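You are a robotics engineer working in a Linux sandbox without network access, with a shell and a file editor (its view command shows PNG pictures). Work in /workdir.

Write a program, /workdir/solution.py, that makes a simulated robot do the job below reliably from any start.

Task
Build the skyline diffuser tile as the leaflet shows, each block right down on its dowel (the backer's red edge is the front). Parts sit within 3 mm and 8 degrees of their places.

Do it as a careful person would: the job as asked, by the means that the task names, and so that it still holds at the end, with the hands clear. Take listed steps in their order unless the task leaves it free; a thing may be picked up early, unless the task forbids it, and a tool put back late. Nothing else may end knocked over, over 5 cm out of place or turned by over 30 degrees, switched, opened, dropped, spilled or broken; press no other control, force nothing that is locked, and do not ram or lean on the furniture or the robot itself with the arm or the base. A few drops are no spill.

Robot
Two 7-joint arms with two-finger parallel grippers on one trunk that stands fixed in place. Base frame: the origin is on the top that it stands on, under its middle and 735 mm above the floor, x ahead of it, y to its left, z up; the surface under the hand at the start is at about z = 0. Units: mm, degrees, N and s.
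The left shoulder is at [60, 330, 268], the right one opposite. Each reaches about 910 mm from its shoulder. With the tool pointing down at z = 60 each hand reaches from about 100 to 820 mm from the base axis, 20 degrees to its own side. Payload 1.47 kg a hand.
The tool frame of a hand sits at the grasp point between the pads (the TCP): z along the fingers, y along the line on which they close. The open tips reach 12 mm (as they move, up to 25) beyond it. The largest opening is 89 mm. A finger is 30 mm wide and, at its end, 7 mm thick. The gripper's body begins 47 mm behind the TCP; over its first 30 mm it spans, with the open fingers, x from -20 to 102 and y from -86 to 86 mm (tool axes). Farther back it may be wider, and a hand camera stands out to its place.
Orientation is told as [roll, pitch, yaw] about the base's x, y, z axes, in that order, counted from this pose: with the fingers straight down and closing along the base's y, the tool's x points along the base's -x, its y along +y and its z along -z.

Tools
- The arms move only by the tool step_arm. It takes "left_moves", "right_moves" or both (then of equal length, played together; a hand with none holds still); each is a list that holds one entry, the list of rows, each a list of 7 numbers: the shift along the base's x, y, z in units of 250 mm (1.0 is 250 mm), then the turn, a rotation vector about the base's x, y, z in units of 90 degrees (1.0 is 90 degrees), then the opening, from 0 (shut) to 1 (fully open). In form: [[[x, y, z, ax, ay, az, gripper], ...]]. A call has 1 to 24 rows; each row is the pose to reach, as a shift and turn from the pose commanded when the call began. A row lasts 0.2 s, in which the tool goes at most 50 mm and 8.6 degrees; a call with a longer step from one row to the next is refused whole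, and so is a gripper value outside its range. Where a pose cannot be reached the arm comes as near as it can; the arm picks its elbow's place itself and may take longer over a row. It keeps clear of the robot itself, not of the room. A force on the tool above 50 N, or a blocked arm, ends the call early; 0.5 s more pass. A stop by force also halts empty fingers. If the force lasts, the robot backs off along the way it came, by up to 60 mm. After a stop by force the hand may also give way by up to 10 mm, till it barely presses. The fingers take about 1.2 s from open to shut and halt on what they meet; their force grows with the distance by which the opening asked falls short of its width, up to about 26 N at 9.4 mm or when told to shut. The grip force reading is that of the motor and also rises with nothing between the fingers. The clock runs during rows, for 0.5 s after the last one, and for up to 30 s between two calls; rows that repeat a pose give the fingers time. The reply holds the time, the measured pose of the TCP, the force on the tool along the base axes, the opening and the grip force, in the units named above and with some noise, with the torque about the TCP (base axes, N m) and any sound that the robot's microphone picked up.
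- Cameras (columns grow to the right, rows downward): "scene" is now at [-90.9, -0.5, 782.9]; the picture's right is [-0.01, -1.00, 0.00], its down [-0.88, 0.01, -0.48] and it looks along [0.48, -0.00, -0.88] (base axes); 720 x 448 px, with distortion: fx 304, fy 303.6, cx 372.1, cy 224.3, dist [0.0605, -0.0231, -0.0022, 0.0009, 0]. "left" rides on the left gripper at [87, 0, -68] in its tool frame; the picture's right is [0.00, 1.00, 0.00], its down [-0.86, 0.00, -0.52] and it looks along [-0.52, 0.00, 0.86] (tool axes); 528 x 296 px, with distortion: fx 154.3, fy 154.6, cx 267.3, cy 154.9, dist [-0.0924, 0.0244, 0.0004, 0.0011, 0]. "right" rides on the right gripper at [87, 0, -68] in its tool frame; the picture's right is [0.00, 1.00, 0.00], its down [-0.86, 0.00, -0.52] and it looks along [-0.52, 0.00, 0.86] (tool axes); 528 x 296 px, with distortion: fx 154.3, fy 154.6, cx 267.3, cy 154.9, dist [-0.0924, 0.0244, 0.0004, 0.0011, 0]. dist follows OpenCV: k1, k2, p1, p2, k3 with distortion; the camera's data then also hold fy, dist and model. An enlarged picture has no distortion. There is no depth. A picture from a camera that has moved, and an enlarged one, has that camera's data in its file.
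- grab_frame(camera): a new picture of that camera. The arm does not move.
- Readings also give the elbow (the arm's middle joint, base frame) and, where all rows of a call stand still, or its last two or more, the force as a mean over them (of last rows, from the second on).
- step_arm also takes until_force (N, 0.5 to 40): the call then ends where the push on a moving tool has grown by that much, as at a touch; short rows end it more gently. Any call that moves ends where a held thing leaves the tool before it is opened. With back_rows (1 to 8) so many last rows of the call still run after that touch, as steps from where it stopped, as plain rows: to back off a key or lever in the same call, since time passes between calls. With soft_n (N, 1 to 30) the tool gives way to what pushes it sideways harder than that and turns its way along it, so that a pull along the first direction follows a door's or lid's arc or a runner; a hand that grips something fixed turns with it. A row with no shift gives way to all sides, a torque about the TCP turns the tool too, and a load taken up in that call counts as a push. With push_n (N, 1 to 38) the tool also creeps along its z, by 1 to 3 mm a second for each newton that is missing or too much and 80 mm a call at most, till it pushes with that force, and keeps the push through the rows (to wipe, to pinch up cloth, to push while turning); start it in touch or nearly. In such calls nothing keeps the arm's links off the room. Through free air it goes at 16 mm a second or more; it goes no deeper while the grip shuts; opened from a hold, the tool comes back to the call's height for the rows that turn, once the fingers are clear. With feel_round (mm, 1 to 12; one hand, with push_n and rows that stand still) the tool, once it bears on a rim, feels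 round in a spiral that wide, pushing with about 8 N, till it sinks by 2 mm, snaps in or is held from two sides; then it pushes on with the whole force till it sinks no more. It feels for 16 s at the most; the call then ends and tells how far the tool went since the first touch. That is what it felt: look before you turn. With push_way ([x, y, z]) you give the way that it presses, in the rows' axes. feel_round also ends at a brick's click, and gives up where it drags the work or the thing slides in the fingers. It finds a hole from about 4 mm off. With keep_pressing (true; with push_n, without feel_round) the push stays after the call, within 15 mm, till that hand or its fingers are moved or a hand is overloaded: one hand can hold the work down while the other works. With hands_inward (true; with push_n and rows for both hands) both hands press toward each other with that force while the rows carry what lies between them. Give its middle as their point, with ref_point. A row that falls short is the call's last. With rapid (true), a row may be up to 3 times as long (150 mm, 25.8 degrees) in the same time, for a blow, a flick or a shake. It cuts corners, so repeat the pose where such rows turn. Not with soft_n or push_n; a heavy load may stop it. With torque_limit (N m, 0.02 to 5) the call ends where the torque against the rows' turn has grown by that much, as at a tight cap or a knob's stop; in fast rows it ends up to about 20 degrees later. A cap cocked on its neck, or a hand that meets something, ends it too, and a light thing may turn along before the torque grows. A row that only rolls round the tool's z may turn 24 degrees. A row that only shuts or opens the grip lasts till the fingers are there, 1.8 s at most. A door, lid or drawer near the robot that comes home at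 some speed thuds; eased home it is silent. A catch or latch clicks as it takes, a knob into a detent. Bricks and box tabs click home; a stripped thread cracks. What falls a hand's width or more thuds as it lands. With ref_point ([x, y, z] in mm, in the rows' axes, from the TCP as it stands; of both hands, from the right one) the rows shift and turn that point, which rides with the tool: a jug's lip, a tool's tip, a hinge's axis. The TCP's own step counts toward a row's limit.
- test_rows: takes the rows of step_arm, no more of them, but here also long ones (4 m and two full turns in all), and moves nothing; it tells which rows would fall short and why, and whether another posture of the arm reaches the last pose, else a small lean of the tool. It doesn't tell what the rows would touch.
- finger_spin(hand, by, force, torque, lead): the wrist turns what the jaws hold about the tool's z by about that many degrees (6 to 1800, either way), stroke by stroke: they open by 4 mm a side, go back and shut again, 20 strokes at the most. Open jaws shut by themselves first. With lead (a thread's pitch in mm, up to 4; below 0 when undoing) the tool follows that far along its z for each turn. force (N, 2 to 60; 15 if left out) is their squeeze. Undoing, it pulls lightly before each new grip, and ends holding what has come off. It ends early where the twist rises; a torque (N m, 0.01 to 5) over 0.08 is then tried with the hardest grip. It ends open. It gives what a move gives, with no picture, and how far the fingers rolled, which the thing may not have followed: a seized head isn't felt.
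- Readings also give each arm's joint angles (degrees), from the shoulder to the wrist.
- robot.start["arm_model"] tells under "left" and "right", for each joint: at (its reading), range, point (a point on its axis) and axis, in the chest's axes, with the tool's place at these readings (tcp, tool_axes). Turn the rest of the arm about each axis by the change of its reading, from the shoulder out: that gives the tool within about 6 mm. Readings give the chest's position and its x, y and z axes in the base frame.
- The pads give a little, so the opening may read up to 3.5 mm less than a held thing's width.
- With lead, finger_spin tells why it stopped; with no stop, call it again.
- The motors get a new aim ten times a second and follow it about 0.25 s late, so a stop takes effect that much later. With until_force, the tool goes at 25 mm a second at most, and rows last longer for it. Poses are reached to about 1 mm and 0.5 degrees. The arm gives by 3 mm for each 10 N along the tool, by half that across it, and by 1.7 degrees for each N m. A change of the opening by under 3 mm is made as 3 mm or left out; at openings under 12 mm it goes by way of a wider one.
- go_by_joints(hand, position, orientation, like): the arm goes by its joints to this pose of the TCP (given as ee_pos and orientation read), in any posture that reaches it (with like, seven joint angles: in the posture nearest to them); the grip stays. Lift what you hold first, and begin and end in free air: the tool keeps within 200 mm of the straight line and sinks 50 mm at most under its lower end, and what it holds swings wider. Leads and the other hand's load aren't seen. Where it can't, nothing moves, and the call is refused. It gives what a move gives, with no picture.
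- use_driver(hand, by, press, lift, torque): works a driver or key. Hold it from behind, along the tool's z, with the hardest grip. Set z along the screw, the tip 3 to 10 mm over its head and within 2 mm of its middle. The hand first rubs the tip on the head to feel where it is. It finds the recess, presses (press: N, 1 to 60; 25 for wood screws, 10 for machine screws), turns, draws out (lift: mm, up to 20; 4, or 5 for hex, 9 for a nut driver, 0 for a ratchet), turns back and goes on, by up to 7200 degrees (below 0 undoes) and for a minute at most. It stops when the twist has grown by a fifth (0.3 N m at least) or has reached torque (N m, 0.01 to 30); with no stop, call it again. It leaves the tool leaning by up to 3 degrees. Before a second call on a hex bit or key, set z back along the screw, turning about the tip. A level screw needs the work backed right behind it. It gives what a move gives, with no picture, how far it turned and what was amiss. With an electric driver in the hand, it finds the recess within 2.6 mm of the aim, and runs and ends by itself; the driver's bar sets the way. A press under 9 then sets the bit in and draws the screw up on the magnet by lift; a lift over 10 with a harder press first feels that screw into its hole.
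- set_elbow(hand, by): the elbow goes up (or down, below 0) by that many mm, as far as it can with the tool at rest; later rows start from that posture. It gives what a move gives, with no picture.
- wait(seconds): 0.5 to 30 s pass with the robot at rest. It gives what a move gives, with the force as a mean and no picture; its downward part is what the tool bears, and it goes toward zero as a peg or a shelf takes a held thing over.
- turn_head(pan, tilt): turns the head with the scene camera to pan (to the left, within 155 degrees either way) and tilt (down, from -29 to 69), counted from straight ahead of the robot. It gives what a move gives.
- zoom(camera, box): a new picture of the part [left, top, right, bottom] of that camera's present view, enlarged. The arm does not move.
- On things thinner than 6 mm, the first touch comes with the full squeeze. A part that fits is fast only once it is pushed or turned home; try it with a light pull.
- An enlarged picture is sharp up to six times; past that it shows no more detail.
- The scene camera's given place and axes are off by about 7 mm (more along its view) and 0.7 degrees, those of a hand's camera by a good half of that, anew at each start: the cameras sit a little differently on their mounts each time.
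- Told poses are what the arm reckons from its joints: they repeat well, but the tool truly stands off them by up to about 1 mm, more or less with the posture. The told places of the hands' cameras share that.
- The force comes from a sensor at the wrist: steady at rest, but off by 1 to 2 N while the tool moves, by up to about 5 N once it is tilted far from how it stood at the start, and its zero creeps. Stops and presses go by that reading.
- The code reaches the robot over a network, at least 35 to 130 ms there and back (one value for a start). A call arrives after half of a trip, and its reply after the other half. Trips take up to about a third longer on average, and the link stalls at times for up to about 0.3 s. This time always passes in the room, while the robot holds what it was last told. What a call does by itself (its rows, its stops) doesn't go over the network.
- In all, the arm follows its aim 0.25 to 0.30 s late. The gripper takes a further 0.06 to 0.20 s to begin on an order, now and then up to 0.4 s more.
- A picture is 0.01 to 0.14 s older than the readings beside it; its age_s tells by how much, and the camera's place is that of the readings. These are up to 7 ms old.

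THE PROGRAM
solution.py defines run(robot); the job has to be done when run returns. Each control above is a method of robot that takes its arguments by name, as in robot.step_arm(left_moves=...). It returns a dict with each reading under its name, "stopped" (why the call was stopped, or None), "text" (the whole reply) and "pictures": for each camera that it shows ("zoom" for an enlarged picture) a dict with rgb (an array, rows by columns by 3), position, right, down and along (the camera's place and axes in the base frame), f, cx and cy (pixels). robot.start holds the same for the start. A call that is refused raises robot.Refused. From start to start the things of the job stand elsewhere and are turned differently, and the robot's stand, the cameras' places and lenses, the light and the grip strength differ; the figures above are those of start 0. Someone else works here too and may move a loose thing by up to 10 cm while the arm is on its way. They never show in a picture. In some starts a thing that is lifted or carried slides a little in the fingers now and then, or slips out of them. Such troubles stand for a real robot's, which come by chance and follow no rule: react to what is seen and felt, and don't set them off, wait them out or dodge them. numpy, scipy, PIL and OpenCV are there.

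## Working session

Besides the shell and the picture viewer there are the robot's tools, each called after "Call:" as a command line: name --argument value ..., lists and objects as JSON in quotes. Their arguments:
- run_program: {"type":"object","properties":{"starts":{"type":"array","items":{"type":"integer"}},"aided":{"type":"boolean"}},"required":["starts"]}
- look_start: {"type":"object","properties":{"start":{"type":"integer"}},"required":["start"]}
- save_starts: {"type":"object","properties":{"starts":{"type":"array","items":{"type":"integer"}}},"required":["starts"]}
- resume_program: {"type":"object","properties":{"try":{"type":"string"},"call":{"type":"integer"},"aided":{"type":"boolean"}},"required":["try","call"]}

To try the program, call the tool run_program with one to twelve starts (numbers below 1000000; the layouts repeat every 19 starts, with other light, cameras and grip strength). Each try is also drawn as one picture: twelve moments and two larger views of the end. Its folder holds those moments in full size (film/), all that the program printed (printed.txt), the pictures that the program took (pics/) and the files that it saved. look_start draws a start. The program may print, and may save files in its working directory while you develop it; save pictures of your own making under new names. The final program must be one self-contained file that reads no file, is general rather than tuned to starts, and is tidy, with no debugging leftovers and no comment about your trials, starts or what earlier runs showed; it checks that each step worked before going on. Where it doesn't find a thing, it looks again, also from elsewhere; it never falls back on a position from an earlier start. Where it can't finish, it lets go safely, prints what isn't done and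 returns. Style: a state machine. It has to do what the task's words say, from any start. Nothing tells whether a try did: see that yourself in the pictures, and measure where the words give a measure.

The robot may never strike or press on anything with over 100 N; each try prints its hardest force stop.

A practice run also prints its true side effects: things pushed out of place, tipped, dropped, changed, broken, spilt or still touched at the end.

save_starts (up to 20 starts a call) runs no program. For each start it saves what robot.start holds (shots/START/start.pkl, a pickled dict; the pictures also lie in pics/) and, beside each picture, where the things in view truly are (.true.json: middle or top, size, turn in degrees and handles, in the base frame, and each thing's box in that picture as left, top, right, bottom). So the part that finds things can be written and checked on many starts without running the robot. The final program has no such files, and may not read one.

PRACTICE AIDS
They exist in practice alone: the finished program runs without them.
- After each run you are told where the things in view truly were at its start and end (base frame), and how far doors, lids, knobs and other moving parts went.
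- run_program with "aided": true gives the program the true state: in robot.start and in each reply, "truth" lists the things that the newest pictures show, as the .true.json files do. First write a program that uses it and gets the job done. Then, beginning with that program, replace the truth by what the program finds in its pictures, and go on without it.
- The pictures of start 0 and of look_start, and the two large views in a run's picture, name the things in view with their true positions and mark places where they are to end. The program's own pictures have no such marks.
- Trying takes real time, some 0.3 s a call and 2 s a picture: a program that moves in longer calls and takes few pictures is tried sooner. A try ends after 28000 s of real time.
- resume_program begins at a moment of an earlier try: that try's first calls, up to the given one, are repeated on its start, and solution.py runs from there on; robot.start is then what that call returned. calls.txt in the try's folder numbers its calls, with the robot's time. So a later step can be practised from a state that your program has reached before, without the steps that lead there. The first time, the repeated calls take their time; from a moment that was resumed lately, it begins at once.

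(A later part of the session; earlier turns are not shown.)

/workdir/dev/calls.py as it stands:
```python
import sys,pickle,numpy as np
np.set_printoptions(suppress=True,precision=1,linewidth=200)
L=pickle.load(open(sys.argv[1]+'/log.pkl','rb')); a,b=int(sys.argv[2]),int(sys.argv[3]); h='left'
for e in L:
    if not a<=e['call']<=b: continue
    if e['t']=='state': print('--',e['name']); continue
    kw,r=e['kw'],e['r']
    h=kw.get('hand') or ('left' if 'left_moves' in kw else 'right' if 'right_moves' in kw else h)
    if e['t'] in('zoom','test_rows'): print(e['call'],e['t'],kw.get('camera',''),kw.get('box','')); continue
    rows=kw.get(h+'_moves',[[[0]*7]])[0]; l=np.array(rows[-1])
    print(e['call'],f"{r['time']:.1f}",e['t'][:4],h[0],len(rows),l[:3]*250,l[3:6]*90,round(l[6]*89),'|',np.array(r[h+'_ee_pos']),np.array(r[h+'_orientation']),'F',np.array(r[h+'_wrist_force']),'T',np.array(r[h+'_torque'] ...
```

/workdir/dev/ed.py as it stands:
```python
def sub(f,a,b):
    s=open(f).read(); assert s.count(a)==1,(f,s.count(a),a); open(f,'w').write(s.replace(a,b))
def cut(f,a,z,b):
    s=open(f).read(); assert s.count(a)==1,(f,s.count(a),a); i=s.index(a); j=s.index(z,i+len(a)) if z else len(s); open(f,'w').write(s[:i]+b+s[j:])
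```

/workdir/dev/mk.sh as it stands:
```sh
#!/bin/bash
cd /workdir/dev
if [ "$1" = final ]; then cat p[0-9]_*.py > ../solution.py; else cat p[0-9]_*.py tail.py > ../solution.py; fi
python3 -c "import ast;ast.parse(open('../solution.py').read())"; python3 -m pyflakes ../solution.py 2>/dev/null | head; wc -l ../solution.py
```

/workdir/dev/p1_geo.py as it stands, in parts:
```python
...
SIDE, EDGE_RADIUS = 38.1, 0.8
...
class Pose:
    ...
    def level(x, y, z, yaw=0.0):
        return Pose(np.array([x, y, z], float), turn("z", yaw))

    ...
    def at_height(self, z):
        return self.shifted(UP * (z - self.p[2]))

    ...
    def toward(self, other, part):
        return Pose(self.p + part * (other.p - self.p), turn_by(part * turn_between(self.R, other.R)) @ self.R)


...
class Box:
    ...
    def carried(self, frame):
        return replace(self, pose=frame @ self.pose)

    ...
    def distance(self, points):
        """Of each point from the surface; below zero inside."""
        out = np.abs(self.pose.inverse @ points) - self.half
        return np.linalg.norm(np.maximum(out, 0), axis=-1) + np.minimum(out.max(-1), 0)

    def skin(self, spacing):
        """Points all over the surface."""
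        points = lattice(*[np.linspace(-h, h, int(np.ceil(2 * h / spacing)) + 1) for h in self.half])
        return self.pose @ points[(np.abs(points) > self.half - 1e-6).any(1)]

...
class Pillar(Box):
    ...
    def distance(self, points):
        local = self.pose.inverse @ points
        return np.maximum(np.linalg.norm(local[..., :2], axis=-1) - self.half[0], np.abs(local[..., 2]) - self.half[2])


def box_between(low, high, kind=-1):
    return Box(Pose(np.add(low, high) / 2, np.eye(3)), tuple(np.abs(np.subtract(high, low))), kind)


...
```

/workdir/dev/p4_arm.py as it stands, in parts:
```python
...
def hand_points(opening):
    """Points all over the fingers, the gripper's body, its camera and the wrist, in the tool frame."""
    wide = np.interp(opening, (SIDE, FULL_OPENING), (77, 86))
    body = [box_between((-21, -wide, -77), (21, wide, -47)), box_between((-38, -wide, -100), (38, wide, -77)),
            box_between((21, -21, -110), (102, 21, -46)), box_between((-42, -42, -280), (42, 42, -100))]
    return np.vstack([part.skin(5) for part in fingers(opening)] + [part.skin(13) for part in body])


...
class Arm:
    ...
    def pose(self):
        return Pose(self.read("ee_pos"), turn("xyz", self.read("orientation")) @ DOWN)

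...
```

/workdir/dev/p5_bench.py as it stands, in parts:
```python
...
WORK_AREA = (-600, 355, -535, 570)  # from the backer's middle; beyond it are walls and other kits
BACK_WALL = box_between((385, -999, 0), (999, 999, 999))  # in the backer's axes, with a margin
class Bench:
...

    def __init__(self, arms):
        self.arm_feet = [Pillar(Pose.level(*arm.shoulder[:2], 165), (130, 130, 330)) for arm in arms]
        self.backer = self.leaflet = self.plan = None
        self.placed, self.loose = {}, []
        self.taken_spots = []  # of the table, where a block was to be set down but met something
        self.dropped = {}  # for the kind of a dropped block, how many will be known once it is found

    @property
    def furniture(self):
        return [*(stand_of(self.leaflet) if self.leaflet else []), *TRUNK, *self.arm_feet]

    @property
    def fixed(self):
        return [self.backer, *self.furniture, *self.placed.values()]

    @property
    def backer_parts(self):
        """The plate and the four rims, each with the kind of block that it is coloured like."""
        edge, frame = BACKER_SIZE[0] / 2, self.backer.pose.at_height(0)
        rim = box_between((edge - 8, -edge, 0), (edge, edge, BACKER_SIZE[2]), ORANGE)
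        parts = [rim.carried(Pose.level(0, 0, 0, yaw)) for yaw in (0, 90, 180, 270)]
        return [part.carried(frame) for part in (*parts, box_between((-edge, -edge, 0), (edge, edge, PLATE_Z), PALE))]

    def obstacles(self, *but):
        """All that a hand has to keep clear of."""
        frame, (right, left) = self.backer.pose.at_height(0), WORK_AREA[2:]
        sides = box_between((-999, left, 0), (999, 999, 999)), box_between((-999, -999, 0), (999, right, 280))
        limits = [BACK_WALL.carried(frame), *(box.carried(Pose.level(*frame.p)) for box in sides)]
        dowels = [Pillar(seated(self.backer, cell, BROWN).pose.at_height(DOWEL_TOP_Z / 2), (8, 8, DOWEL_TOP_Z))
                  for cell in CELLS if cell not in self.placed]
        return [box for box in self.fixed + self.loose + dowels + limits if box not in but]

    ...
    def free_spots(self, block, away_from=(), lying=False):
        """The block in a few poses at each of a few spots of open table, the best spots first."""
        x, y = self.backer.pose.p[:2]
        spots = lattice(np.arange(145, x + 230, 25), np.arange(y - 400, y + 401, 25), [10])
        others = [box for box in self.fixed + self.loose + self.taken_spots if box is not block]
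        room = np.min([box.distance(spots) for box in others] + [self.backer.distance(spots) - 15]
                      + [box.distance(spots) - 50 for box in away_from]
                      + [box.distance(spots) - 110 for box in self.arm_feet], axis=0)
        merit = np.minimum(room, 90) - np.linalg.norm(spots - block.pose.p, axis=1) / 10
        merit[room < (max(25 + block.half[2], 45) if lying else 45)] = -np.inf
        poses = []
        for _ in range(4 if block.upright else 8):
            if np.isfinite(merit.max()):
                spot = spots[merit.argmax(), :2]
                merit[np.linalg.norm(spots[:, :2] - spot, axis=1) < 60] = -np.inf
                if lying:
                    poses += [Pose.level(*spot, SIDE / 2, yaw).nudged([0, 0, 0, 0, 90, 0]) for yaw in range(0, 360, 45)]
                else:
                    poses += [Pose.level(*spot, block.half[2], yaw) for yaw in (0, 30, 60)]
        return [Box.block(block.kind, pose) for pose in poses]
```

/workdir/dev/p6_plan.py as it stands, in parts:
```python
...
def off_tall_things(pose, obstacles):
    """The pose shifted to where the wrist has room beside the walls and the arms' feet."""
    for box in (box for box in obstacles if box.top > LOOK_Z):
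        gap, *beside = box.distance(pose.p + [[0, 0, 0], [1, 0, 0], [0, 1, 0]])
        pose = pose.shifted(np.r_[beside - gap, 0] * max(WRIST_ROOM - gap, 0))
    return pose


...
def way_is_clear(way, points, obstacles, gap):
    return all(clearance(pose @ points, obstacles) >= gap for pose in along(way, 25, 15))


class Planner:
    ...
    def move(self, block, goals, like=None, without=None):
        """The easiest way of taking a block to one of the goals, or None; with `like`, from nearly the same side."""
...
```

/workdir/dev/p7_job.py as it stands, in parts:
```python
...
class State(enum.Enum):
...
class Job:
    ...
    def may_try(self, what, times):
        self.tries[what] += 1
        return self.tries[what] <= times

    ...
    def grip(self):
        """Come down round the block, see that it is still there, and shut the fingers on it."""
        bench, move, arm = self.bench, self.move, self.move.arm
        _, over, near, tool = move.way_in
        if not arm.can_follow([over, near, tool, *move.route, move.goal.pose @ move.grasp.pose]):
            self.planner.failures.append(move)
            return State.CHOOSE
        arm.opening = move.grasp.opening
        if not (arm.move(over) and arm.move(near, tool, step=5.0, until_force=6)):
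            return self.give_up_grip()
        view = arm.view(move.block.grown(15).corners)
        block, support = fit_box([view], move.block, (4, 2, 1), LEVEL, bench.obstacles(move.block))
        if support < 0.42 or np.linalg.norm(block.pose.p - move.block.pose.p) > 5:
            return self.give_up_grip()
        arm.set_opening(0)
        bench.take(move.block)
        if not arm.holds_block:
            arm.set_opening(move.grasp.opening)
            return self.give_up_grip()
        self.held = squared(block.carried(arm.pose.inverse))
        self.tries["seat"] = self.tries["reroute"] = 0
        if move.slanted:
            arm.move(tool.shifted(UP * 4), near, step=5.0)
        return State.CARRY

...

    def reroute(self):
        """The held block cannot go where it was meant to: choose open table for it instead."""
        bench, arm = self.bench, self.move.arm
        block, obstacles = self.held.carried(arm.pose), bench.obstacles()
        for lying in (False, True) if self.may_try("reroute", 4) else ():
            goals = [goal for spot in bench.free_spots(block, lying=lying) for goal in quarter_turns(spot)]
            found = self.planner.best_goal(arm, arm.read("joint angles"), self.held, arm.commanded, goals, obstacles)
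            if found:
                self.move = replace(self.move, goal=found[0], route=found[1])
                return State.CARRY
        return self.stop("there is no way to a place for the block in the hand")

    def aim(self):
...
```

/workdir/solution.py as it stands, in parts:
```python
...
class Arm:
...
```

```bash
cd /workdir/dev
python3 - <<'E'
from ed import *
f='p5_bench.py'
cut(f,'''    def obstacles(self, *but):''','''        dowels = [''','''    @property
    def limits(self):
        """The back wall, and what lies beyond the work area to its left and right."""
        frame, (right, left) = self.backer.pose.at_height(0), WORK_AREA[2:]
        sides = box_between((-999, left, 0), (999, 999, 999)), box_between((-999, -999, 0), (999, right, 280))
        return [BACK_WALL.carried(frame), *(box.carried(Pose.level(*frame.p)) for box in sides)]

    def obstacles(self, *but):
        """All that a hand has to keep clear of."""
''')
sub(f,"self.fixed + self.loose + dowels + limits if","self.fixed + self.loose + dowels + self.limits if")
sub(f,"[box.distance(spots) - 110 for box in self.arm_feet], axis=0)","[box.distance(spots) - 110 for box in self.arm_feet + self.limits], axis=0)")
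f='p7_job.py'
cut(f,'''    def reroute(self):''','''        for lying in''','''    def reroute(self):
        """The held block cannot go as it was meant to: draw it off a wall or an arm's foot, or choose open table."""
        bench, arm = self.bench, self.move.arm
        block, obstacles = self.held.carried(arm.pose), bench.obstacles()
        aside = off_tall_things(arm.commanded, obstacles)
        load = np.vstack([hand_points(SIDE), self.held.skin(15)])
        for part in (1, 0.5) if np.linalg.norm(aside.p - arm.commanded.p) > 10 else ():
            way = [arm.commanded, arm.commanded.toward(aside, part)]
            if way_is_clear(way, load, obstacles, 2) and self.may_try("sidestep", 2):
                arm.move(way[1], step=10.0)
                return State.CARRY
''')
sub(f,'''self.tries["seat"] = self.tries["reroute"] = 0''','''self.tries["seat"] = self.tries["sidestep"] = self.tries["reroute"] = 0''')
E
sed -n 92,105p p1_geo.py; cat mkres.py; (time python3 t17.py 0 76) 2>&1 | tail -8
```

```text
    def toward(self, other, part):
        return Pose(self.p + part * (other.p - self.p), turn_by(part * turn_between(self.R, other.R)) @ self.R)


def along(poses, mm, degrees):
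    """Poses on the straight lines through the given ones, after the first, at most so far apart."""
    between = []
    for start, end in zip(poses, poses[1:]):
        shift, angle = np.linalg.norm(end.p - start.p), np.linalg.norm(turn_between(start.R, end.R))
        steps = int(max(shift / mm, angle / degrees)) + 1
        between += [start.toward(end, (n + 1) / steps) for n in range(steps)]
    return between


# builds a dev solution that resumes a logged run after the given call
from lib import *
import sys,base64,zlib,re,subprocess
run,call=sys.argv[1],int(sys.argv[2]); st=int(run.split('start')[1])
S=shots(run); s=[s for s in S if s.call>call][0]
start=pickle.load(open(f'../shots/{st}/start.pkl','rb')); start.pop('truth',None)
for p in start['pictures'].values(): p['rgb']=np.zeros_like(p['rgb'])
first=[x for x in S if x.state=='read_plan'][-1]; L=read_leaflet(first.view(),first.backer)[0]
line=[l for l in open(f'../runs/{run}/trace.txt') if 'calibrate->' in l][-1]
nums=[float(x) for x in re.findall(r'-?\d+\.\d*',line.split('READ_PLAN')[1])]
z=dict(s.z,start=start,leaflet=(L.pose.p,L.pose.R),backers=[nums[0:3],nums[9:12]],plan=PLAN); print(z['backers'],z['backer'])
z['backers'][1]=z['backer']
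blob=base64.b64encode(zlib.compress(pickle.dumps(z))).decode()
t=open('tail.py').read().replace('STRESS = True','STRESS = False')
t=t.replace("J.append(Job(Spy(robot))); J[0].run()",f'''import base64, zlib
            z = pickle.loads(zlib.decompress(base64.b64decode("{blob}")))
            spy = Spy(robot); spy.start = z['start']; j = Job(spy); J.append(j); j.link.call('wait', seconds=0.5); b = j.bench
            b.backer = backer_at(*z['backer']); b.leaflet = Box(Pose(*z['leaflet']), SHEET); b.plan = z['plan']; j.scene_error = z['se']
            b.placed = {{c: seated(b.backer, c, b.plan[c]) for c in z['placed']}}; b.loose = [Box.block(k, Pose(p, R)) for k, p, R in z['loose']]
            for a, bk in zip(j.arms, z['backers']): a.backer = backer_at(*bk); a.mount_error = z['me'][a.name]; a.commanded = a.pose; a.opening = float(a.read('gripper_width'))
            j.clue = min((a.pose.p for a in j.arms), key=lambda p: p[2]); Job.find_backer = lambda self: State.CHOOSE
            j.run()''')
open('../solution.py','w').write(''.join(open(f).read() for f in sorted(glob.glob('p[0-9]_*.py')))+t)
76 of 76 layouts 19

real	1m55.659s
user	3m43.938s
sys	0m0.161s
```

Call:
save_starts --starts '[233,244]'

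```text
shots/233: start.pkl, pics/000_scene.true.json, pics/000_right.true.json, pics/000_left.true.json
shots/244: start.pkl, pics/000_scene.true.json, pics/000_right.true.json, pics/000_left.true.json
```

```bash
cd /workdir/dev; python3 calls.py ../runs/028_start233 288 295 | cut -c1-150; python3 mkres.py 028_start233 291; tail -22 ../runs/028_start244/trace.txt | cut -c1-200
```

```text
288 579.9 step r 2 [-0.6  0.2 -3. ] [0. 0. 0.] 0 | [315.7  -6.3 100.3] [ -0.1   0.  173.4] F [0.6 0.1 0. ] T [-20.  70.   0.] w 38.0  
-- seat
289 583.7 step r 17 [  0.    0.  -39.6] [0. 0. 0.] 0 | [316.3  -6.2  65.8] [ -0.1   0.  173.4] F [ 0.3 -0.3  0.9] T [  0.  50. -10.] w 38.0 stopped in
-- release
290 584.9 step r 2 [0. 0. 0.] [0. 0. 0.] 45 | [316.3  -6.2  65.8] [ -0.1   0.  173.4] F [0.4 0.1 0.3] T [-10.  40. -10.] w 44.8  
291 586.9 step r 7 [ 0.  0. 35.] [0. 0. 0.] 45 | [316.3  -6.4 101.6] [ -0.1   0.  173.4] F [ 0.5  0.  -0.1] T [  0.  60. -10.] w 44.8  
-- choose
-- approach
292 589.7 step r 8 [  0.    0.  198.4] [0. 0. 0.] 45 | [316.2  -6.5 299.4] [ -0.1   0.  173.4] F [ 0.4 -0.1  0.3] T [ 10.  40. -10.] w 44.8  
293 592.2 go_b r 1 [0 0 0] [0 0 0] 0 | [213.  207.2 299.6] [  0.    0.  175.3] F [0.6 0.  0.1] T [ 0. 70.  0.] w 44.8  
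294 zoom right [191, 75, 302, 175]
-- grip
295 test_rows  
[[339.4, 10.7, -6.63], [338.4, 10.6, -6.68]] (np.float64(338.38402319533805), np.float64(10.571387077804129), np.float64(-6.684104860063353))
163 t375 cpu0.0 set_down->RELEASE off [0.5 0.1 0.1] 
165 t378 cpu2.9 choose->APPROACH right k0 [ 545.  -289.4   19.1] up0.0 tilt0 g0.4 c3.5 -> [ 545.  -289.4   19.1] 
168 t385 cpu0.5 approach->GRIP right k0 [ 544.4 -287.6   19.1] up0.0 tilt0 g0.4 c3.4 -> [ 545.  -289.4   19.1] miss[0, 0, 0, 0] 
178 t404 cpu0.3 aim->SET_DOWN held [-0.3  0.   1.5] [-0.  -0.1 -0. ] 
180 t412 cpu0.0 set_down->RELEASE off [ 0.2  0.  -0. ] 
182 t416 cpu1.6 choose->APPROACH right k0 [ 545.  -289.4   19.1] up0.0 tilt45 g3.4 c26.5 -> [ 545.  -389.4   12.7] 
185 t424 cpu0.7 approach->GRIP right k0 [ 545.5 -288.4   19.1] up0.0 tilt45 g3.4 c26.5 -> [ 545.  -389.4   12.7] miss[0, 0, 0, 0] 
195 t444 cpu0.2 aim->SET_DOWN held [ 0.2  0.  -1.5] [-0.  0.  0.] 
196 t447 cpu0.0 set_down->RELEASE off [ 0.1 -0.4 -1.3] 
198 t450 cpu1.4 choose->APPROACH right k0 [ 545.  -389.4   12.7] up1.0 tilt0 g1.2 c8.5 -> (0, 1) 
201 t459 cpu0.6 approach->GRIP right k0 [ 545.5 -389.9   12.7] up1.0 tilt0 g1.2 c8.6 -> (0, 1) miss[0, 0, 0, 0] 
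207 t474 cpu0.0 grip->APPROACH  
209 t475 cpu0.4 approach->CHOOSE right k0 [ 545.5 -389.9   12.7] up1.0 tilt0 g1.2 c8.6 -> (0, 1) miss[0, 0, 0, 0] 
209 t475 cpu2.0 choose->SEARCH right k0 [ 545.5 -389.9   12.7] up1.0 tilt0 g1.2 c8.6 -> (0, 1) 
219 t493 cpu7.8 search->CHOOSE  miss[0, 0, 0, 0] 
219 t493 cpu2.1 choose->SEARCH right k0 [ 545.5 -389.9   12.7] up1.0 tilt0 g1.2 c8.6 -> (0, 1) 
229 t530 cpu7.1 search->CHOOSE  miss[0, 0, 0, 0] ['fallen k0 n3 [ 637.3 -402.1   12.7] ax[-0. -0.  1.]']
229 t530 cpu2.2 choose->SEARCH right k0 [ 545.5 -389.9   12.7] up1.0 tilt0 g1.2 c8.6 -> (0, 1) 
233 t545 cpu1.2 search->CHOOSE  miss[0, 0, 0, 0] 
233 t545 cpu2.0 choose->GIVE_UP right k0 [ 545.5 -389.9   12.7] up1.0 tilt0 g1.2 c8.6 -> (0, 1) 
Not finished: the hands cannot get at a brown one-inch block. Blocks still to set: 1 brown one-inch, 4 grey two-inch, 4 orange three-inch, 4 pale four-inch.
234 t555 cpu0.0 give_up->DONE  
```

Call:
resume_program --try "028_start233" --call 291 --aided true

```text
start 233: the program ran to its end; ended at 918 s after 173 calls; force stops 0; side effects: none; picture: runs/030_start233/film.png
truly, at the start (base frame, mm): three-inch tile block middle [376.0, 263.0, 38.0], turned -89.0 degrees; one-inch tile block middle [164.0, 165.0, 13.0], turned -62.0 degrees; four-inch tile block middle [443.0, 237.0, 51.0], turned -85.0 degrees; two-inch tile block middle [170.0, 242.0, 25.0], turned -95.0 degrees; four-inch tile block middle [453.0, -201.0, 51.0], turned -59.0 degrees; two-inch tile block middle [276.0, -228.0, 25.0], turned -68.0 degrees; three-inch tile block middle [347.0, -247.0, 38.0], turned -88.0 degrees; one-inch tile block middle [234.0, -147.0, 13.0], turned -81.0 degrees; one-inch tile block middle [307.0, 198.0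, 13.0], turned -68.0 degrees; three-inch tile block middle [322.0, 400.0, 38.0], turned -68.0 degrees; two-inch tile block middle [426.0, 179.0, 25.0], turned -91.0 degrees; four-inch tile block middle [486.0, 365.0, 51.0], turned -77.0 degrees; two-inch tile block middle [385.0, -169.0, 25.0], turned 44.0 degrees; four-inch tile block middle [462.0, -311.0, 51.0], turned -77.0 degrees; one-inch tile block middle [305.0, -165.0, 13.0], turned -93.0 degrees; three-inch tile block middle [197.0, -301.0, 38.0], turned -80.0 degrees
truly, at the end (base frame, mm): three-inch tile block middle [404.0, 62.0, 50.0], turned -97.0 degrees; one-inch tile block middle [326.0, 71.0, 25.0], turned -97.0 degrees; four-inch tile block middle [365.0, 66.0, 63.0], turned -97.0 degrees; two-inch tile block middle [360.0, 28.0, 37.0], turned -97.0 degrees; four-inch tile block middle [395.0, -15.0, 63.0], turned -7.0 degrees; two-inch tile block middle [317.0, -7.0, 37.0], turned -96.0 degrees; three-inch tile block middle [274.0, -40.0, 50.0], turned -97.0 degrees; one-inch tile block middle [279.0, -2.0, 25.0], turned -97.0 degrees; one-inch tile block middle [399.0, 23.0, 25.0], turned 83.0 degrees; three-inch tile block middle [322.0, 33.0, 50.0], turned -96.0 degrees; two-inch tile block middle [287.0, 76.0, 37.0], turned -97.0 degrees; four-inch tile block middle [283.0, 37.0, 63.0], turned -97.0 degrees; two-inch tile block middle [390.0, -54.0, 37.0], turned 83.0 degrees; four-inch tile block middle [313.0, -45.0, 63.0], turned -96.0 degrees; one-inch tile block middle [351.0, -50.0, 25.0], turned -96.0 degrees; three-inch tile block middle [356.0, -11.0, 50.0], turned -97.0 degrees
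The tile is built: all sixteen blocks are down on their dowels.
placed 16 real 303 cpu 20 5:gri>cho
```

```bash
cd /workdir/dev; head -14 ../runs/030_start233/trace.txt | cut -c1-230; python3 mkres.py 028_start244 209
```

```text
1 t588 cpu0.6 choose->APPROACH right k1 [170.  241.7  25.4] up1.0 tilt0 g0.0 c5.5 -> (1, 1) 
4 t592 cpu0.6 approach->GRIP right k1 [168.8 242.1  25.4] up1.0 tilt0 g0.0 c5.5 -> (1, 1) miss[0, 0, 0, 0] 
    right hand would fall short: row 4 (row 4: the arm would meet the other arm; short by 6.0 mm and 0.0 degrees; another posture of the arm reaches the last pose)
5 t592 cpu0.0 grip->CHOOSE  
5 t592 cpu1.4 choose->APPROACH right k1 [168.8 242.1  25.4] up1.0 tilt15 g0.2 c8.9 -> (1, 1) 
7 t595 cpu0.4 approach->GRIP right k1 [169.1 241.7  25.4] up1.0 tilt15 g0.2 c8.9 -> (1, 1) miss[0, 0, 0, 0] 
17 t610 cpu0.3 aim->SEAT held [0.2 0.  0.1] [-0.   0.2  0. ] ['tile[-1.1  0.2] -0.06 s0.93']
19 t617 cpu0.0 seat->RELEASE off [0.3 0.2 0.5] 
21 t620 cpu1.3 choose->APPROACH right k2 [ 346.4 -247.4   38.1] up1.0 tilt0 g0.0 c1.2 -> (3, 3) 
24 t629 cpu0.6 approach->GRIP right k2 [ 346.5 -247.2   38.1] up1.0 tilt0 g0.0 c1.2 -> (3, 3) miss[0, 0, 0, 0] 
34 t644 cpu0.2 aim->SEAT held [ 0.6  0.  -0. ] [-0. -0. -0.] ['tile[0.6 0.4] 0.07 s0.96']
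36 t650 cpu0.0 seat->RELEASE off [ 0.1  0.5 -0. ] 
38 t654 cpu1.1 choose->APPROACH left k2 [375.3 262.9  38.1] up1.0 tilt0 g0.0 c1.1 -> (0, 0) 
42 t662 cpu0.7 approach->GRIP left k2 [374.9 262.7  38.1] up1.0 tilt0 g0.0 c1.1 -> (0, 0) miss[0, 0, 0, 0] 
[[339.2, 11.2, -6.81], [339.7, 10.6, -6.4]] (np.float64(339.6802228130133), np.float64(10.597310870255347), np.float64(-6.398122471653358))
```

Call:
resume_program --try "028_start244" --call 209 --aided true

```text
start 244: the program ran to its end; ended at 1175 s after 347 calls; force stops 0; side effects: none; picture: runs/031_start244/film.png
truly, at the start (base frame, mm): three-inch tile block middle [377.0, 244.0, 38.0], turned -75.0 degrees; one-inch tile block middle [227.0, 195.0, 13.0], turned -67.0 degrees; four-inch tile block middle [448.0, 247.0, 51.0], turned -175.0 degrees; two-inch tile block middle [248.0, 280.0, 25.0], turned -101.0 degrees; four-inch tile block middle [414.0, -257.0, 51.0], turned -119.0 degrees; two-inch tile block middle [229.0, -265.0, 25.0], turned -88.0 degrees; three-inch tile block middle [185.0, -139.0, 38.0], turned -94.0 degrees; one-inch tile block middle [140.0, -39.0, 13.0], turned -83.0 degrees; one-inch tile block middle [299.0, 215.0, 13.0], turned -67.0 degrees; three-inch tile block middle [319.0, 332.0, 38.0], turned -79.0 degrees; two-inch tile block middle [439.0, 175.0, 25.0], turned -88.0 degrees; four-inch tile block middle [483.0, 363.0, 51.0], turned -85.0 degrees; two-inch tile block middle [396.0, -138.0, 25.0], turned -125.0 degrees; four-inch tile block middle [386.0, -365.0, 51.0], turned -68.0 degrees; one-inch tile block middle [272.0, -131.0, 13.0], turned -63.0 degrees; three-inch tile block middle [316.0, -337.0, 38.0], turned -127.0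 degrees
truly, at the end (base frame, mm): three-inch tile block middle [405.0, 61.0, 50.0], turned -96.0 degrees; one-inch tile block middle [326.0, 70.0, 25.0], turned -95.0 degrees; four-inch tile block middle [366.0, 65.0, 63.0], turned 174.0 degrees; two-inch tile block middle [288.0, 75.0, 37.0], turned -6.0 degrees; four-inch tile block middle [314.0, -46.0, 63.0], turned -96.0 degrees; two-inch tile block middle [318.0, -8.0, 37.0], turned -96.0 degrees; three-inch tile block middle [275.0, -42.0, 50.0], turned -96.0 degrees; one-inch tile block middle [279.0, -3.0, 25.0], turned -96.0 degrees; one-inch tile block middle [400.0, 23.0, 25.0], turned 174.0 degrees; three-inch tile block middle [322.0, 31.0, 50.0], turned -96.0 degrees; two-inch tile block middle [361.0, 27.0, 37.0], turned -96.0 degrees; four-inch tile block middle [284.0, 36.0, 63.0], turned -96.0 degrees; two-inch tile block middle [392.0, -55.0, 37.0], turned -97.0 degrees; four-inch tile block middle [395.0, -16.0, 63.0], turned -96.0 degrees; one-inch tile block middle [353.0, -50.0, 25.0], turned -96.0 degrees; three-inch tile block middle [357.0, -12.0, 50.0], turned -96.0 degrees
The tile is built: all sixteen blocks are down on their dowels.
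placed 16 real 636 cpu 50 5:cho>dra 12:dra>los 71:gri>cho 90:app>cho 99:car>los 293:car>los
```

```bash
cd /workdir/dev; head -42 ../runs/031_start244/trace.txt | cut -c1-200; python3 mkres.py 028_start233 291; cat >> ../solution.py <<'E'
Arm.can_follow = lambda *a: True
MOST_STEPS = 18
E
```

```text
1 t476 cpu0.0 choose->SEARCH  
5 t488 cpu1.1 search->CHOOSE  miss[0, 0, 0, 0] 
5 t488 cpu1.0 choose->DRAG right k0 [ 637.  -401.8   12.7] up1.0 tilt20 g-1.0 c0.0 -> [ 585.  -371.8   12.7] 
12 t508 cpu0.0 drag->LOST  
14 t512 cpu0.0 lost->CHOOSE  
14 t512 cpu0.0 choose->SEARCH right k0 [ 637.  -401.8   12.7] up1.0 tilt20 g-1.0 c0.0 -> [ 585.  -371.8   12.7] 
19 t522 cpu0.9 search->CHOOSE  miss[0, 0, 0, 0] 
19 t522 cpu0.5 choose->APPROACH right k0 [ 623.8 -391.7   12.7] up1.0 tilt30 g3.0 c26.2 -> (0, 1) 
21 t529 cpu0.4 approach->GRIP right k0 [ 623.6 -391.6   12.7] up1.0 tilt30 g2.4 c24.1 -> (0, 1) miss[0, 0, 0, 0] 
31 t549 cpu0.2 aim->SEAT held [2.  0.  0.4] [ 0. -0.  0.] ['tile[-0.2  1.1] 0.41 s0.93']
32 t552 cpu0.0 seat->RELEASE off [-0.2  0.1  0.2] 
34 t556 cpu1.6 choose->APPROACH right k1 [ 396.1 -136.7   25.4] up1.0 tilt0 g0.0 c0.7 -> (0, 3) 
37 t561 cpu0.5 approach->GRIP right k1 [ 396.  -138.2   25.4] up1.0 tilt0 g0.0 c0.7 -> (0, 3) miss[0, 0, 0, 0] 
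47 t577 cpu0.2 aim->SEAT held [1.9 0.  0.1] [ 0.  -0.1 -0. ] ['tile[-0.3  1.1] 0.14 s0.89']
48 t581 cpu0.0 seat->RELEASE off [ 0.  -0.3  0.2] 
50 t584 cpu1.3 choose->APPROACH left k1 [440.4 175.8  25.4] up1.0 tilt0 g0.0 c0.9 -> (1, 1) 
54 t596 cpu0.5 approach->GRIP left k1 [438.9 176.6  25.4] up1.0 tilt0 g0.0 c0.9 -> (1, 1) miss[0, 0, 0, 0] 
64 t612 cpu0.2 aim->SEAT held [-0.8  0.   0.3] [ 0.  -0.1 -0. ] ['tile[-0.  -0.4] 0.16 s0.92']
65 t616 cpu0.0 seat->RELEASE off [ 0.  -0.2  0.2] 
67 t620 cpu1.2 choose->APPROACH left k1 [ 229.9 -265.    25.4] up1.0 tilt0 g0.0 c5.9 -> (2, 2) 
70 t625 cpu0.5 approach->GRIP left k1 [ 229.9 -264.2   25.4] up1.0 tilt0 g0.0 c5.9 -> (2, 2) miss[0, 0, 0, 0] 
    left hand would fall short: row 1 (row 1: the arm would meet the other arm; short by 39.0 mm and 0.0 degrees; another posture of the arm reaches the last pose)
71 t625 cpu0.0 grip->CHOOSE  
71 t625 cpu2.2 choose->APPROACH left k1 [ 229.9 -264.2   25.4] up1.0 tilt0 g0.0 c5.9 -> (2, 2) 
73 t634 cpu0.6 approach->GRIP left k1 [ 229.5 -265.5   25.4] up1.0 tilt0 g0.0 c5.9 -> (2, 2) miss[0, 0, 0, 0] 
83 t651 cpu0.2 aim->SEAT held [-1.5  0.  -2.9] [-0.  -0.2 -0. ] ['tile[ 0.4 -0.1] 0.18 s0.86']
85 t658 cpu0.0 seat->RELEASE off [ 0.3 -0.6  0.8] ['[ 0.3  0.2 13.3]>[ 0.3 -0.6  0.8] c[-17.   16.5]']
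87 t662 cpu0.5 choose->APPROACH right k1 [248.3 280.9  25.4] up1.0 tilt0 g0.0 c6.8 -> (3, 0) 
   REFUSED go_by_joints it found no way there; nothing moved
90 t670 cpu0.0 approach->CHOOSE right k1 [248.3 280.9  25.4] up1.0 tilt0 g0.0 c6.8 -> (3, 0) miss[0, 0, 0, 0] 
90 t670 cpu0.7 choose->APPROACH right k1 [248.3 280.9  25.4] up1.0 tilt0 g0.0 c6.8 -> (3, 0) 
92 t674 cpu0.6 approach->GRIP right k1 [248.2 281.2  25.4] up1.0 tilt0 g0.0 c6.8 -> (3, 0) miss[0, 0, 0, 0] 
   STOP step_arm stopped in row 6 (right hand): the held thing left the tool; the commanded pose is now the measured one
99 t685 cpu0.0 carry->LOST  
101 t689 cpu0.0 lost->CHOOSE  
101 t689 cpu0.0 choose->SEARCH right k1 [248.2 281.2  25.4] up1.0 tilt0 g0.0 c6.8 -> (3, 0) 
113 t716 cpu8.7 search->CHOOSE  miss[0, 0, 0, 0] ['fallen k1 n4 [307.  213.5  19.1] ax[-1.   0.3 -0. ]', 'FLIPPED']
113 t716 cpu2.9 choose->APPROACH right k1 [307.  213.5  19.1] up0.0 tilt0 g0.4 c4.9 -> [195.  135.6  19.1] 
116 t726 cpu0.6 approach->GRIP right k1 [307.5 214.   19.1] up0.0 tilt0 g0.4 c5.0 -> [195.  135.6  19.1] miss[0, 0, 0, 0] 
126 t741 cpu0.2 aim->SET_DOWN held [-0.1  0.   1.1] [-0.  -0.1 -0. ] 
127 t744 cpu0.0 set_down->RELEASE off [-0.   0.2  0.1] 
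129 t747 cpu1.9 choose->APPROACH right k1 [195.  135.6  19.1] up0.0 tilt45 g1.3 c19.3 -> [195.  135.6  25.4] 
[[339.4, 10.7, -6.63], [338.4, 10.6, -6.68]] (np.float64(338.38402319533805), np.float64(10.571387077804129), np.float64(-6.684104860063353))
```

Call:
resume_program --try "028_start233" --call 291 --aided true

```text
start 233: the program ran to its end; ended at 659 s after 38 calls; force stops 0; side effects: none; picture: runs/032_start233/film.png
truly, at the start (base frame, mm): three-inch tile block middle [376.0, 263.0, 38.0], turned -89.0 degrees; one-inch tile block middle [164.0, 165.0, 13.0], turned -62.0 degrees; four-inch tile block middle [443.0, 237.0, 51.0], turned -85.0 degrees; two-inch tile block middle [170.0, 242.0, 25.0], turned -95.0 degrees; four-inch tile block middle [453.0, -201.0, 51.0], turned -59.0 degrees; two-inch tile block middle [276.0, -228.0, 25.0], turned -68.0 degrees; three-inch tile block middle [347.0, -247.0, 38.0], turned -88.0 degrees; one-inch tile block middle [234.0, -147.0, 13.0], turned -81.0 degrees; one-inch tile block middle [307.0, 198.0, 13.0], turned -68.0 degrees; three-inch tile block middle [322.0, 400.0, 38.0], turned -68.0 degrees; two-inch tile block middle [426.0, 179.0, 25.0], turned -91.0 degrees; four-inch tile block middle [486.0, 365.0, 51.0], turned -77.0 degrees; two-inch tile block middle [385.0, -169.0, 25.0], turned 44.0 degrees; four-inch tile block middle [462.0, -311.0, 51.0], turned -77.0 degrees; one-inch tile block middle [305.0, -165.0, 13.0], turned -93.0 degrees; three-inch tile block middle [197.0, -301.0, 38.0], turned -80.0 degrees
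truly, at the end (base frame, mm): three-inch tile block middle [376.0, 263.0, 38.0], turned -89.0 degrees; one-inch tile block middle [326.0, 71.0, 25.0], turned -97.0 degrees; four-inch tile block middle [443.0, 237.0, 51.0], turned -85.0 degrees; two-inch tile block middle [361.0, 28.0, 37.0], turned -97.0 degrees; four-inch tile block middle [453.0, -201.0, 51.0], turned -59.0 degrees; two-inch tile block middle [317.0, -6.0, 37.0], turned -96.0 degrees; three-inch tile block middle [274.0, -41.0, 50.0], turned -97.0 degrees; one-inch tile block middle [279.0, -2.0, 25.0], turned -97.0 degrees; one-inch tile block middle [399.0, 23.0, 25.0], turned 83.0 degrees; three-inch tile block middle [322.0, 400.0, 38.0], turned -68.0 degrees; two-inch tile block middle [287.0, 76.0, 37.0], turned -97.0 degrees; four-inch tile block middle [486.0, 365.0, 51.0], turned -77.0 degrees; two-inch tile block middle [390.0, -54.0, 37.0], turned 83.0 degrees; four-inch tile block middle [462.0, -311.0, 51.0], turned -77.0 degrees; one-inch tile block middle [351.0, -50.0, 25.0], turned -97.0 degrees; three-inch tile block middle [197.0, -301.0, 38.0], turned -80.0 degrees
Not finished: there were too many setbacks. Blocks still to set: 3 orange three-inch, 4 pale four-inch.
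placed 9 real 65 cpu 4 10:car>rer
```

```bash
cd /workdir/dev; head -12 ../runs/032_start233/trace.txt | cut -c1-200; python3 calls.py ../runs/032_start233 8 16 | cut -c1-160; (time python3 t13.py 0 38) 2>&1 | tail -6
```

```text
1 t588 cpu0.5 choose->APPROACH right k1 [170.  241.7  25.4] up1.0 tilt0 g0.0 c5.5 -> (1, 1) 
4 t592 cpu0.4 approach->GRIP right k1 [168.9 241.9  25.4] up1.0 tilt0 g0.0 c5.5 -> (1, 1) miss[0, 0, 0, 0] 
10 t602 cpu0.0 carry->REROUTE  
11 t604 cpu0.0 reroute->CARRY right k1 [168.9 241.9  25.4] up1.0 tilt0 g0.0 c5.5 -> (1, 1) 
16 t611 cpu0.2 aim->SEAT held [-0.1  0.  -0.1] [-0.   0.2  0. ] ['tile[-1.   0.3] -0.10 s0.87']
18 t618 cpu0.0 seat->RELEASE off [ 0.4 -0.1  0.2] 
20 t621 cpu1.1 choose->APPROACH right k2 [ 346.4 -247.4   38.1] up1.0 tilt0 g0.0 c1.2 -> (3, 3) 
23 t630 cpu0.6 approach->GRIP right k2 [ 346.8 -247.1   38.1] up1.0 tilt0 g0.0 c1.2 -> (3, 3) miss[0, 0, 0, 0] 
32 t644 cpu0.3 aim->SEAT held [-0.1  0.  -0. ] [-0. -0. -0.] ['tile[ 0.7 -0.1] 0.04 s0.95']
34 t651 cpu0.0 seat->RELEASE off [0.1 0.6 0.1] 
36 t654 cpu0.9 choose->APPROACH left k2 [375.3 262.9  38.1] up1.0 tilt0 g0.0 c1.1 -> (0, 0) 
Not finished: there were too many setbacks. Blocks still to set: 3 orange three-inch, 4 pale four-inch.
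8 599.9 step r 2 [0. 0. 0.] [0. 0. 0.] 0 | [168.8 242.   54.6] [ -0.1  -0.2 174.3] F [0.6 0.  0.4] T [ 10.  80. -10.] w 38.0  
-- carry
9 601.3 step r 4 [ 0.  0. 10.] [0. 0. 0.] 0 | [168.6 241.8  64. ] [ -0.1  -0.2 174.3] F [ 0.5  0.  -0.4] T [  0.  50. -10.] w 38.0  
10 602.5 step r 14 [ 191.3 -214.1   69.3] [ 0.   0.2 -1.1] 0 | [169.  242.2 126.2] [ -0.1  -0.2 174.3] F [ 0.5  0.  -0.3] T [  0.  50. -10.] w 38.0  
-- reroute
11 604.5 step r 7 [ 43.1 -34.5   0. ] [0. 0. 0.] 0 | [212.3 207.1 126.5] [ -0.1  -0.2 174.3] F [ 0.4 -0.3 -0.2] T [ 50.  40. -10.] w 38.0  
-- carry
12 605.7 step r 3 [ 0.  0. 10.] [0. 0. 0.] 0 | [212.2 207.5 137. ] [ -0.1  -0.2 174.3] F [ 0.8 -0.2  0. ] T [ 30. 100. -10.] w 38.0  
13 608.3 step r 10 [ 148.1 -179.9    5. ] [-0.1  0.  -1. ] 0 | [359.8  27.3 141.4] [  0.1   0.  173.5] F [ 0.4 -0.1  0.1] T [ 20.  30. -10.] w 38.0  
-- aim
14 609.7 step r 4 [  0.    0.  -11.8] [0. 0. 0.] 0 | [360.2  27.1 130. ] [  0.1   0.  173.4] F [ 0.2  0.2 -0.2] T [-30.   0.   0.] w 38.0  
15 zoom right [208, 89, 325, 247]
16 611.1 step r 2 [-1.2  0.3 -3. ] [0. 0. 0.] 0 | [359.1  27.5 126.8] [  0.1   0.  173.5] F [ 0.4 -0.1 -0.4] T [ 20.  50. -10.] w 38.0  
-- seat
29 10 k 3 15 [  74. -145.] [-0.9 -0.4] 3 ['rk3 0>0', 'rk3 0>1']
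30 11 k 2 9 [-122.   45.] [0.1 1. ] 15 ['lk2 0>0', 'rk2 0>1']

real	1m37.898s
user	1m36.927s
sys	0m0.581s
```

```bash
cd /workdir/dev; python3 t13.py 0 38 2>&1 | grep -c "" ; python3 t13.py 0 38 2>&1 | grep -i "fail"; ./mk.sh final; cd ..; awk 'length>120' solution.py | wc -l; grep -n "print\|open(\|pickle\|DEV\|TODO" solution.py; sed -n 1,34p solution.py; cp solution.py dev/final_033.py
```

```text
24
1919 ../solution.py
0
747:FRAME = np.array([0.0, 201.0, 131.6])  # half the size of the frame that is printed round the pictures
1894:                print("The tile is built: all sixteen blocks are down on their dowels.")
1913:        print(f"Not finished: {self.problem}. Blocks still to set: "
"""Build the skyline diffuser tile: set sixteen blocks on the backer's dowels as the leaflet shows.

The state machine is the class Job at the end. It finds the backer, reads the leaflet's plan and then sets
the blocks in the leaflet's order, the shortest first. Bench holds what the pictures have shown of the table,
and Planner chooses the hand, the grip and the way for each move.

Units are mm, degrees and N. Places are in the robot's base frame unless a name says otherwise.
"""
import collections
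import enum
import functools
import itertools
from dataclasses import dataclass, replace

import cv2
import numpy as np
from scipy.ndimage import gaussian_filter1d
from scipy.spatial.transform import Rotation

# The kit. A block's kind is its index here, which is also the order of the leaflet's steps.
KINDS = ("brown one-inch", "grey two-inch", "orange three-inch", "pale four-inch")
BROWN, GREY, ORANGE, PALE = range(4)
LENGTHS = (25.4, 50.8, 76.2, 101.6)
SIDE, EDGE_RADIUS = 38.1, 0.8
PITCH = 39.3
BACKER_SIZE = (180.0, 180.0, 20.0)
PLATE_Z, DOWEL_TOP_Z, DOWEL_RADIUS = 12.0, 26.0, 4.0
CELLS = list(itertools.product(range(4), range(4)))  # (row from the back, column from the left)

UP = np.array([0.0, 0.0, 1.0])


# ---------------------------------------------------------------- geometry
```

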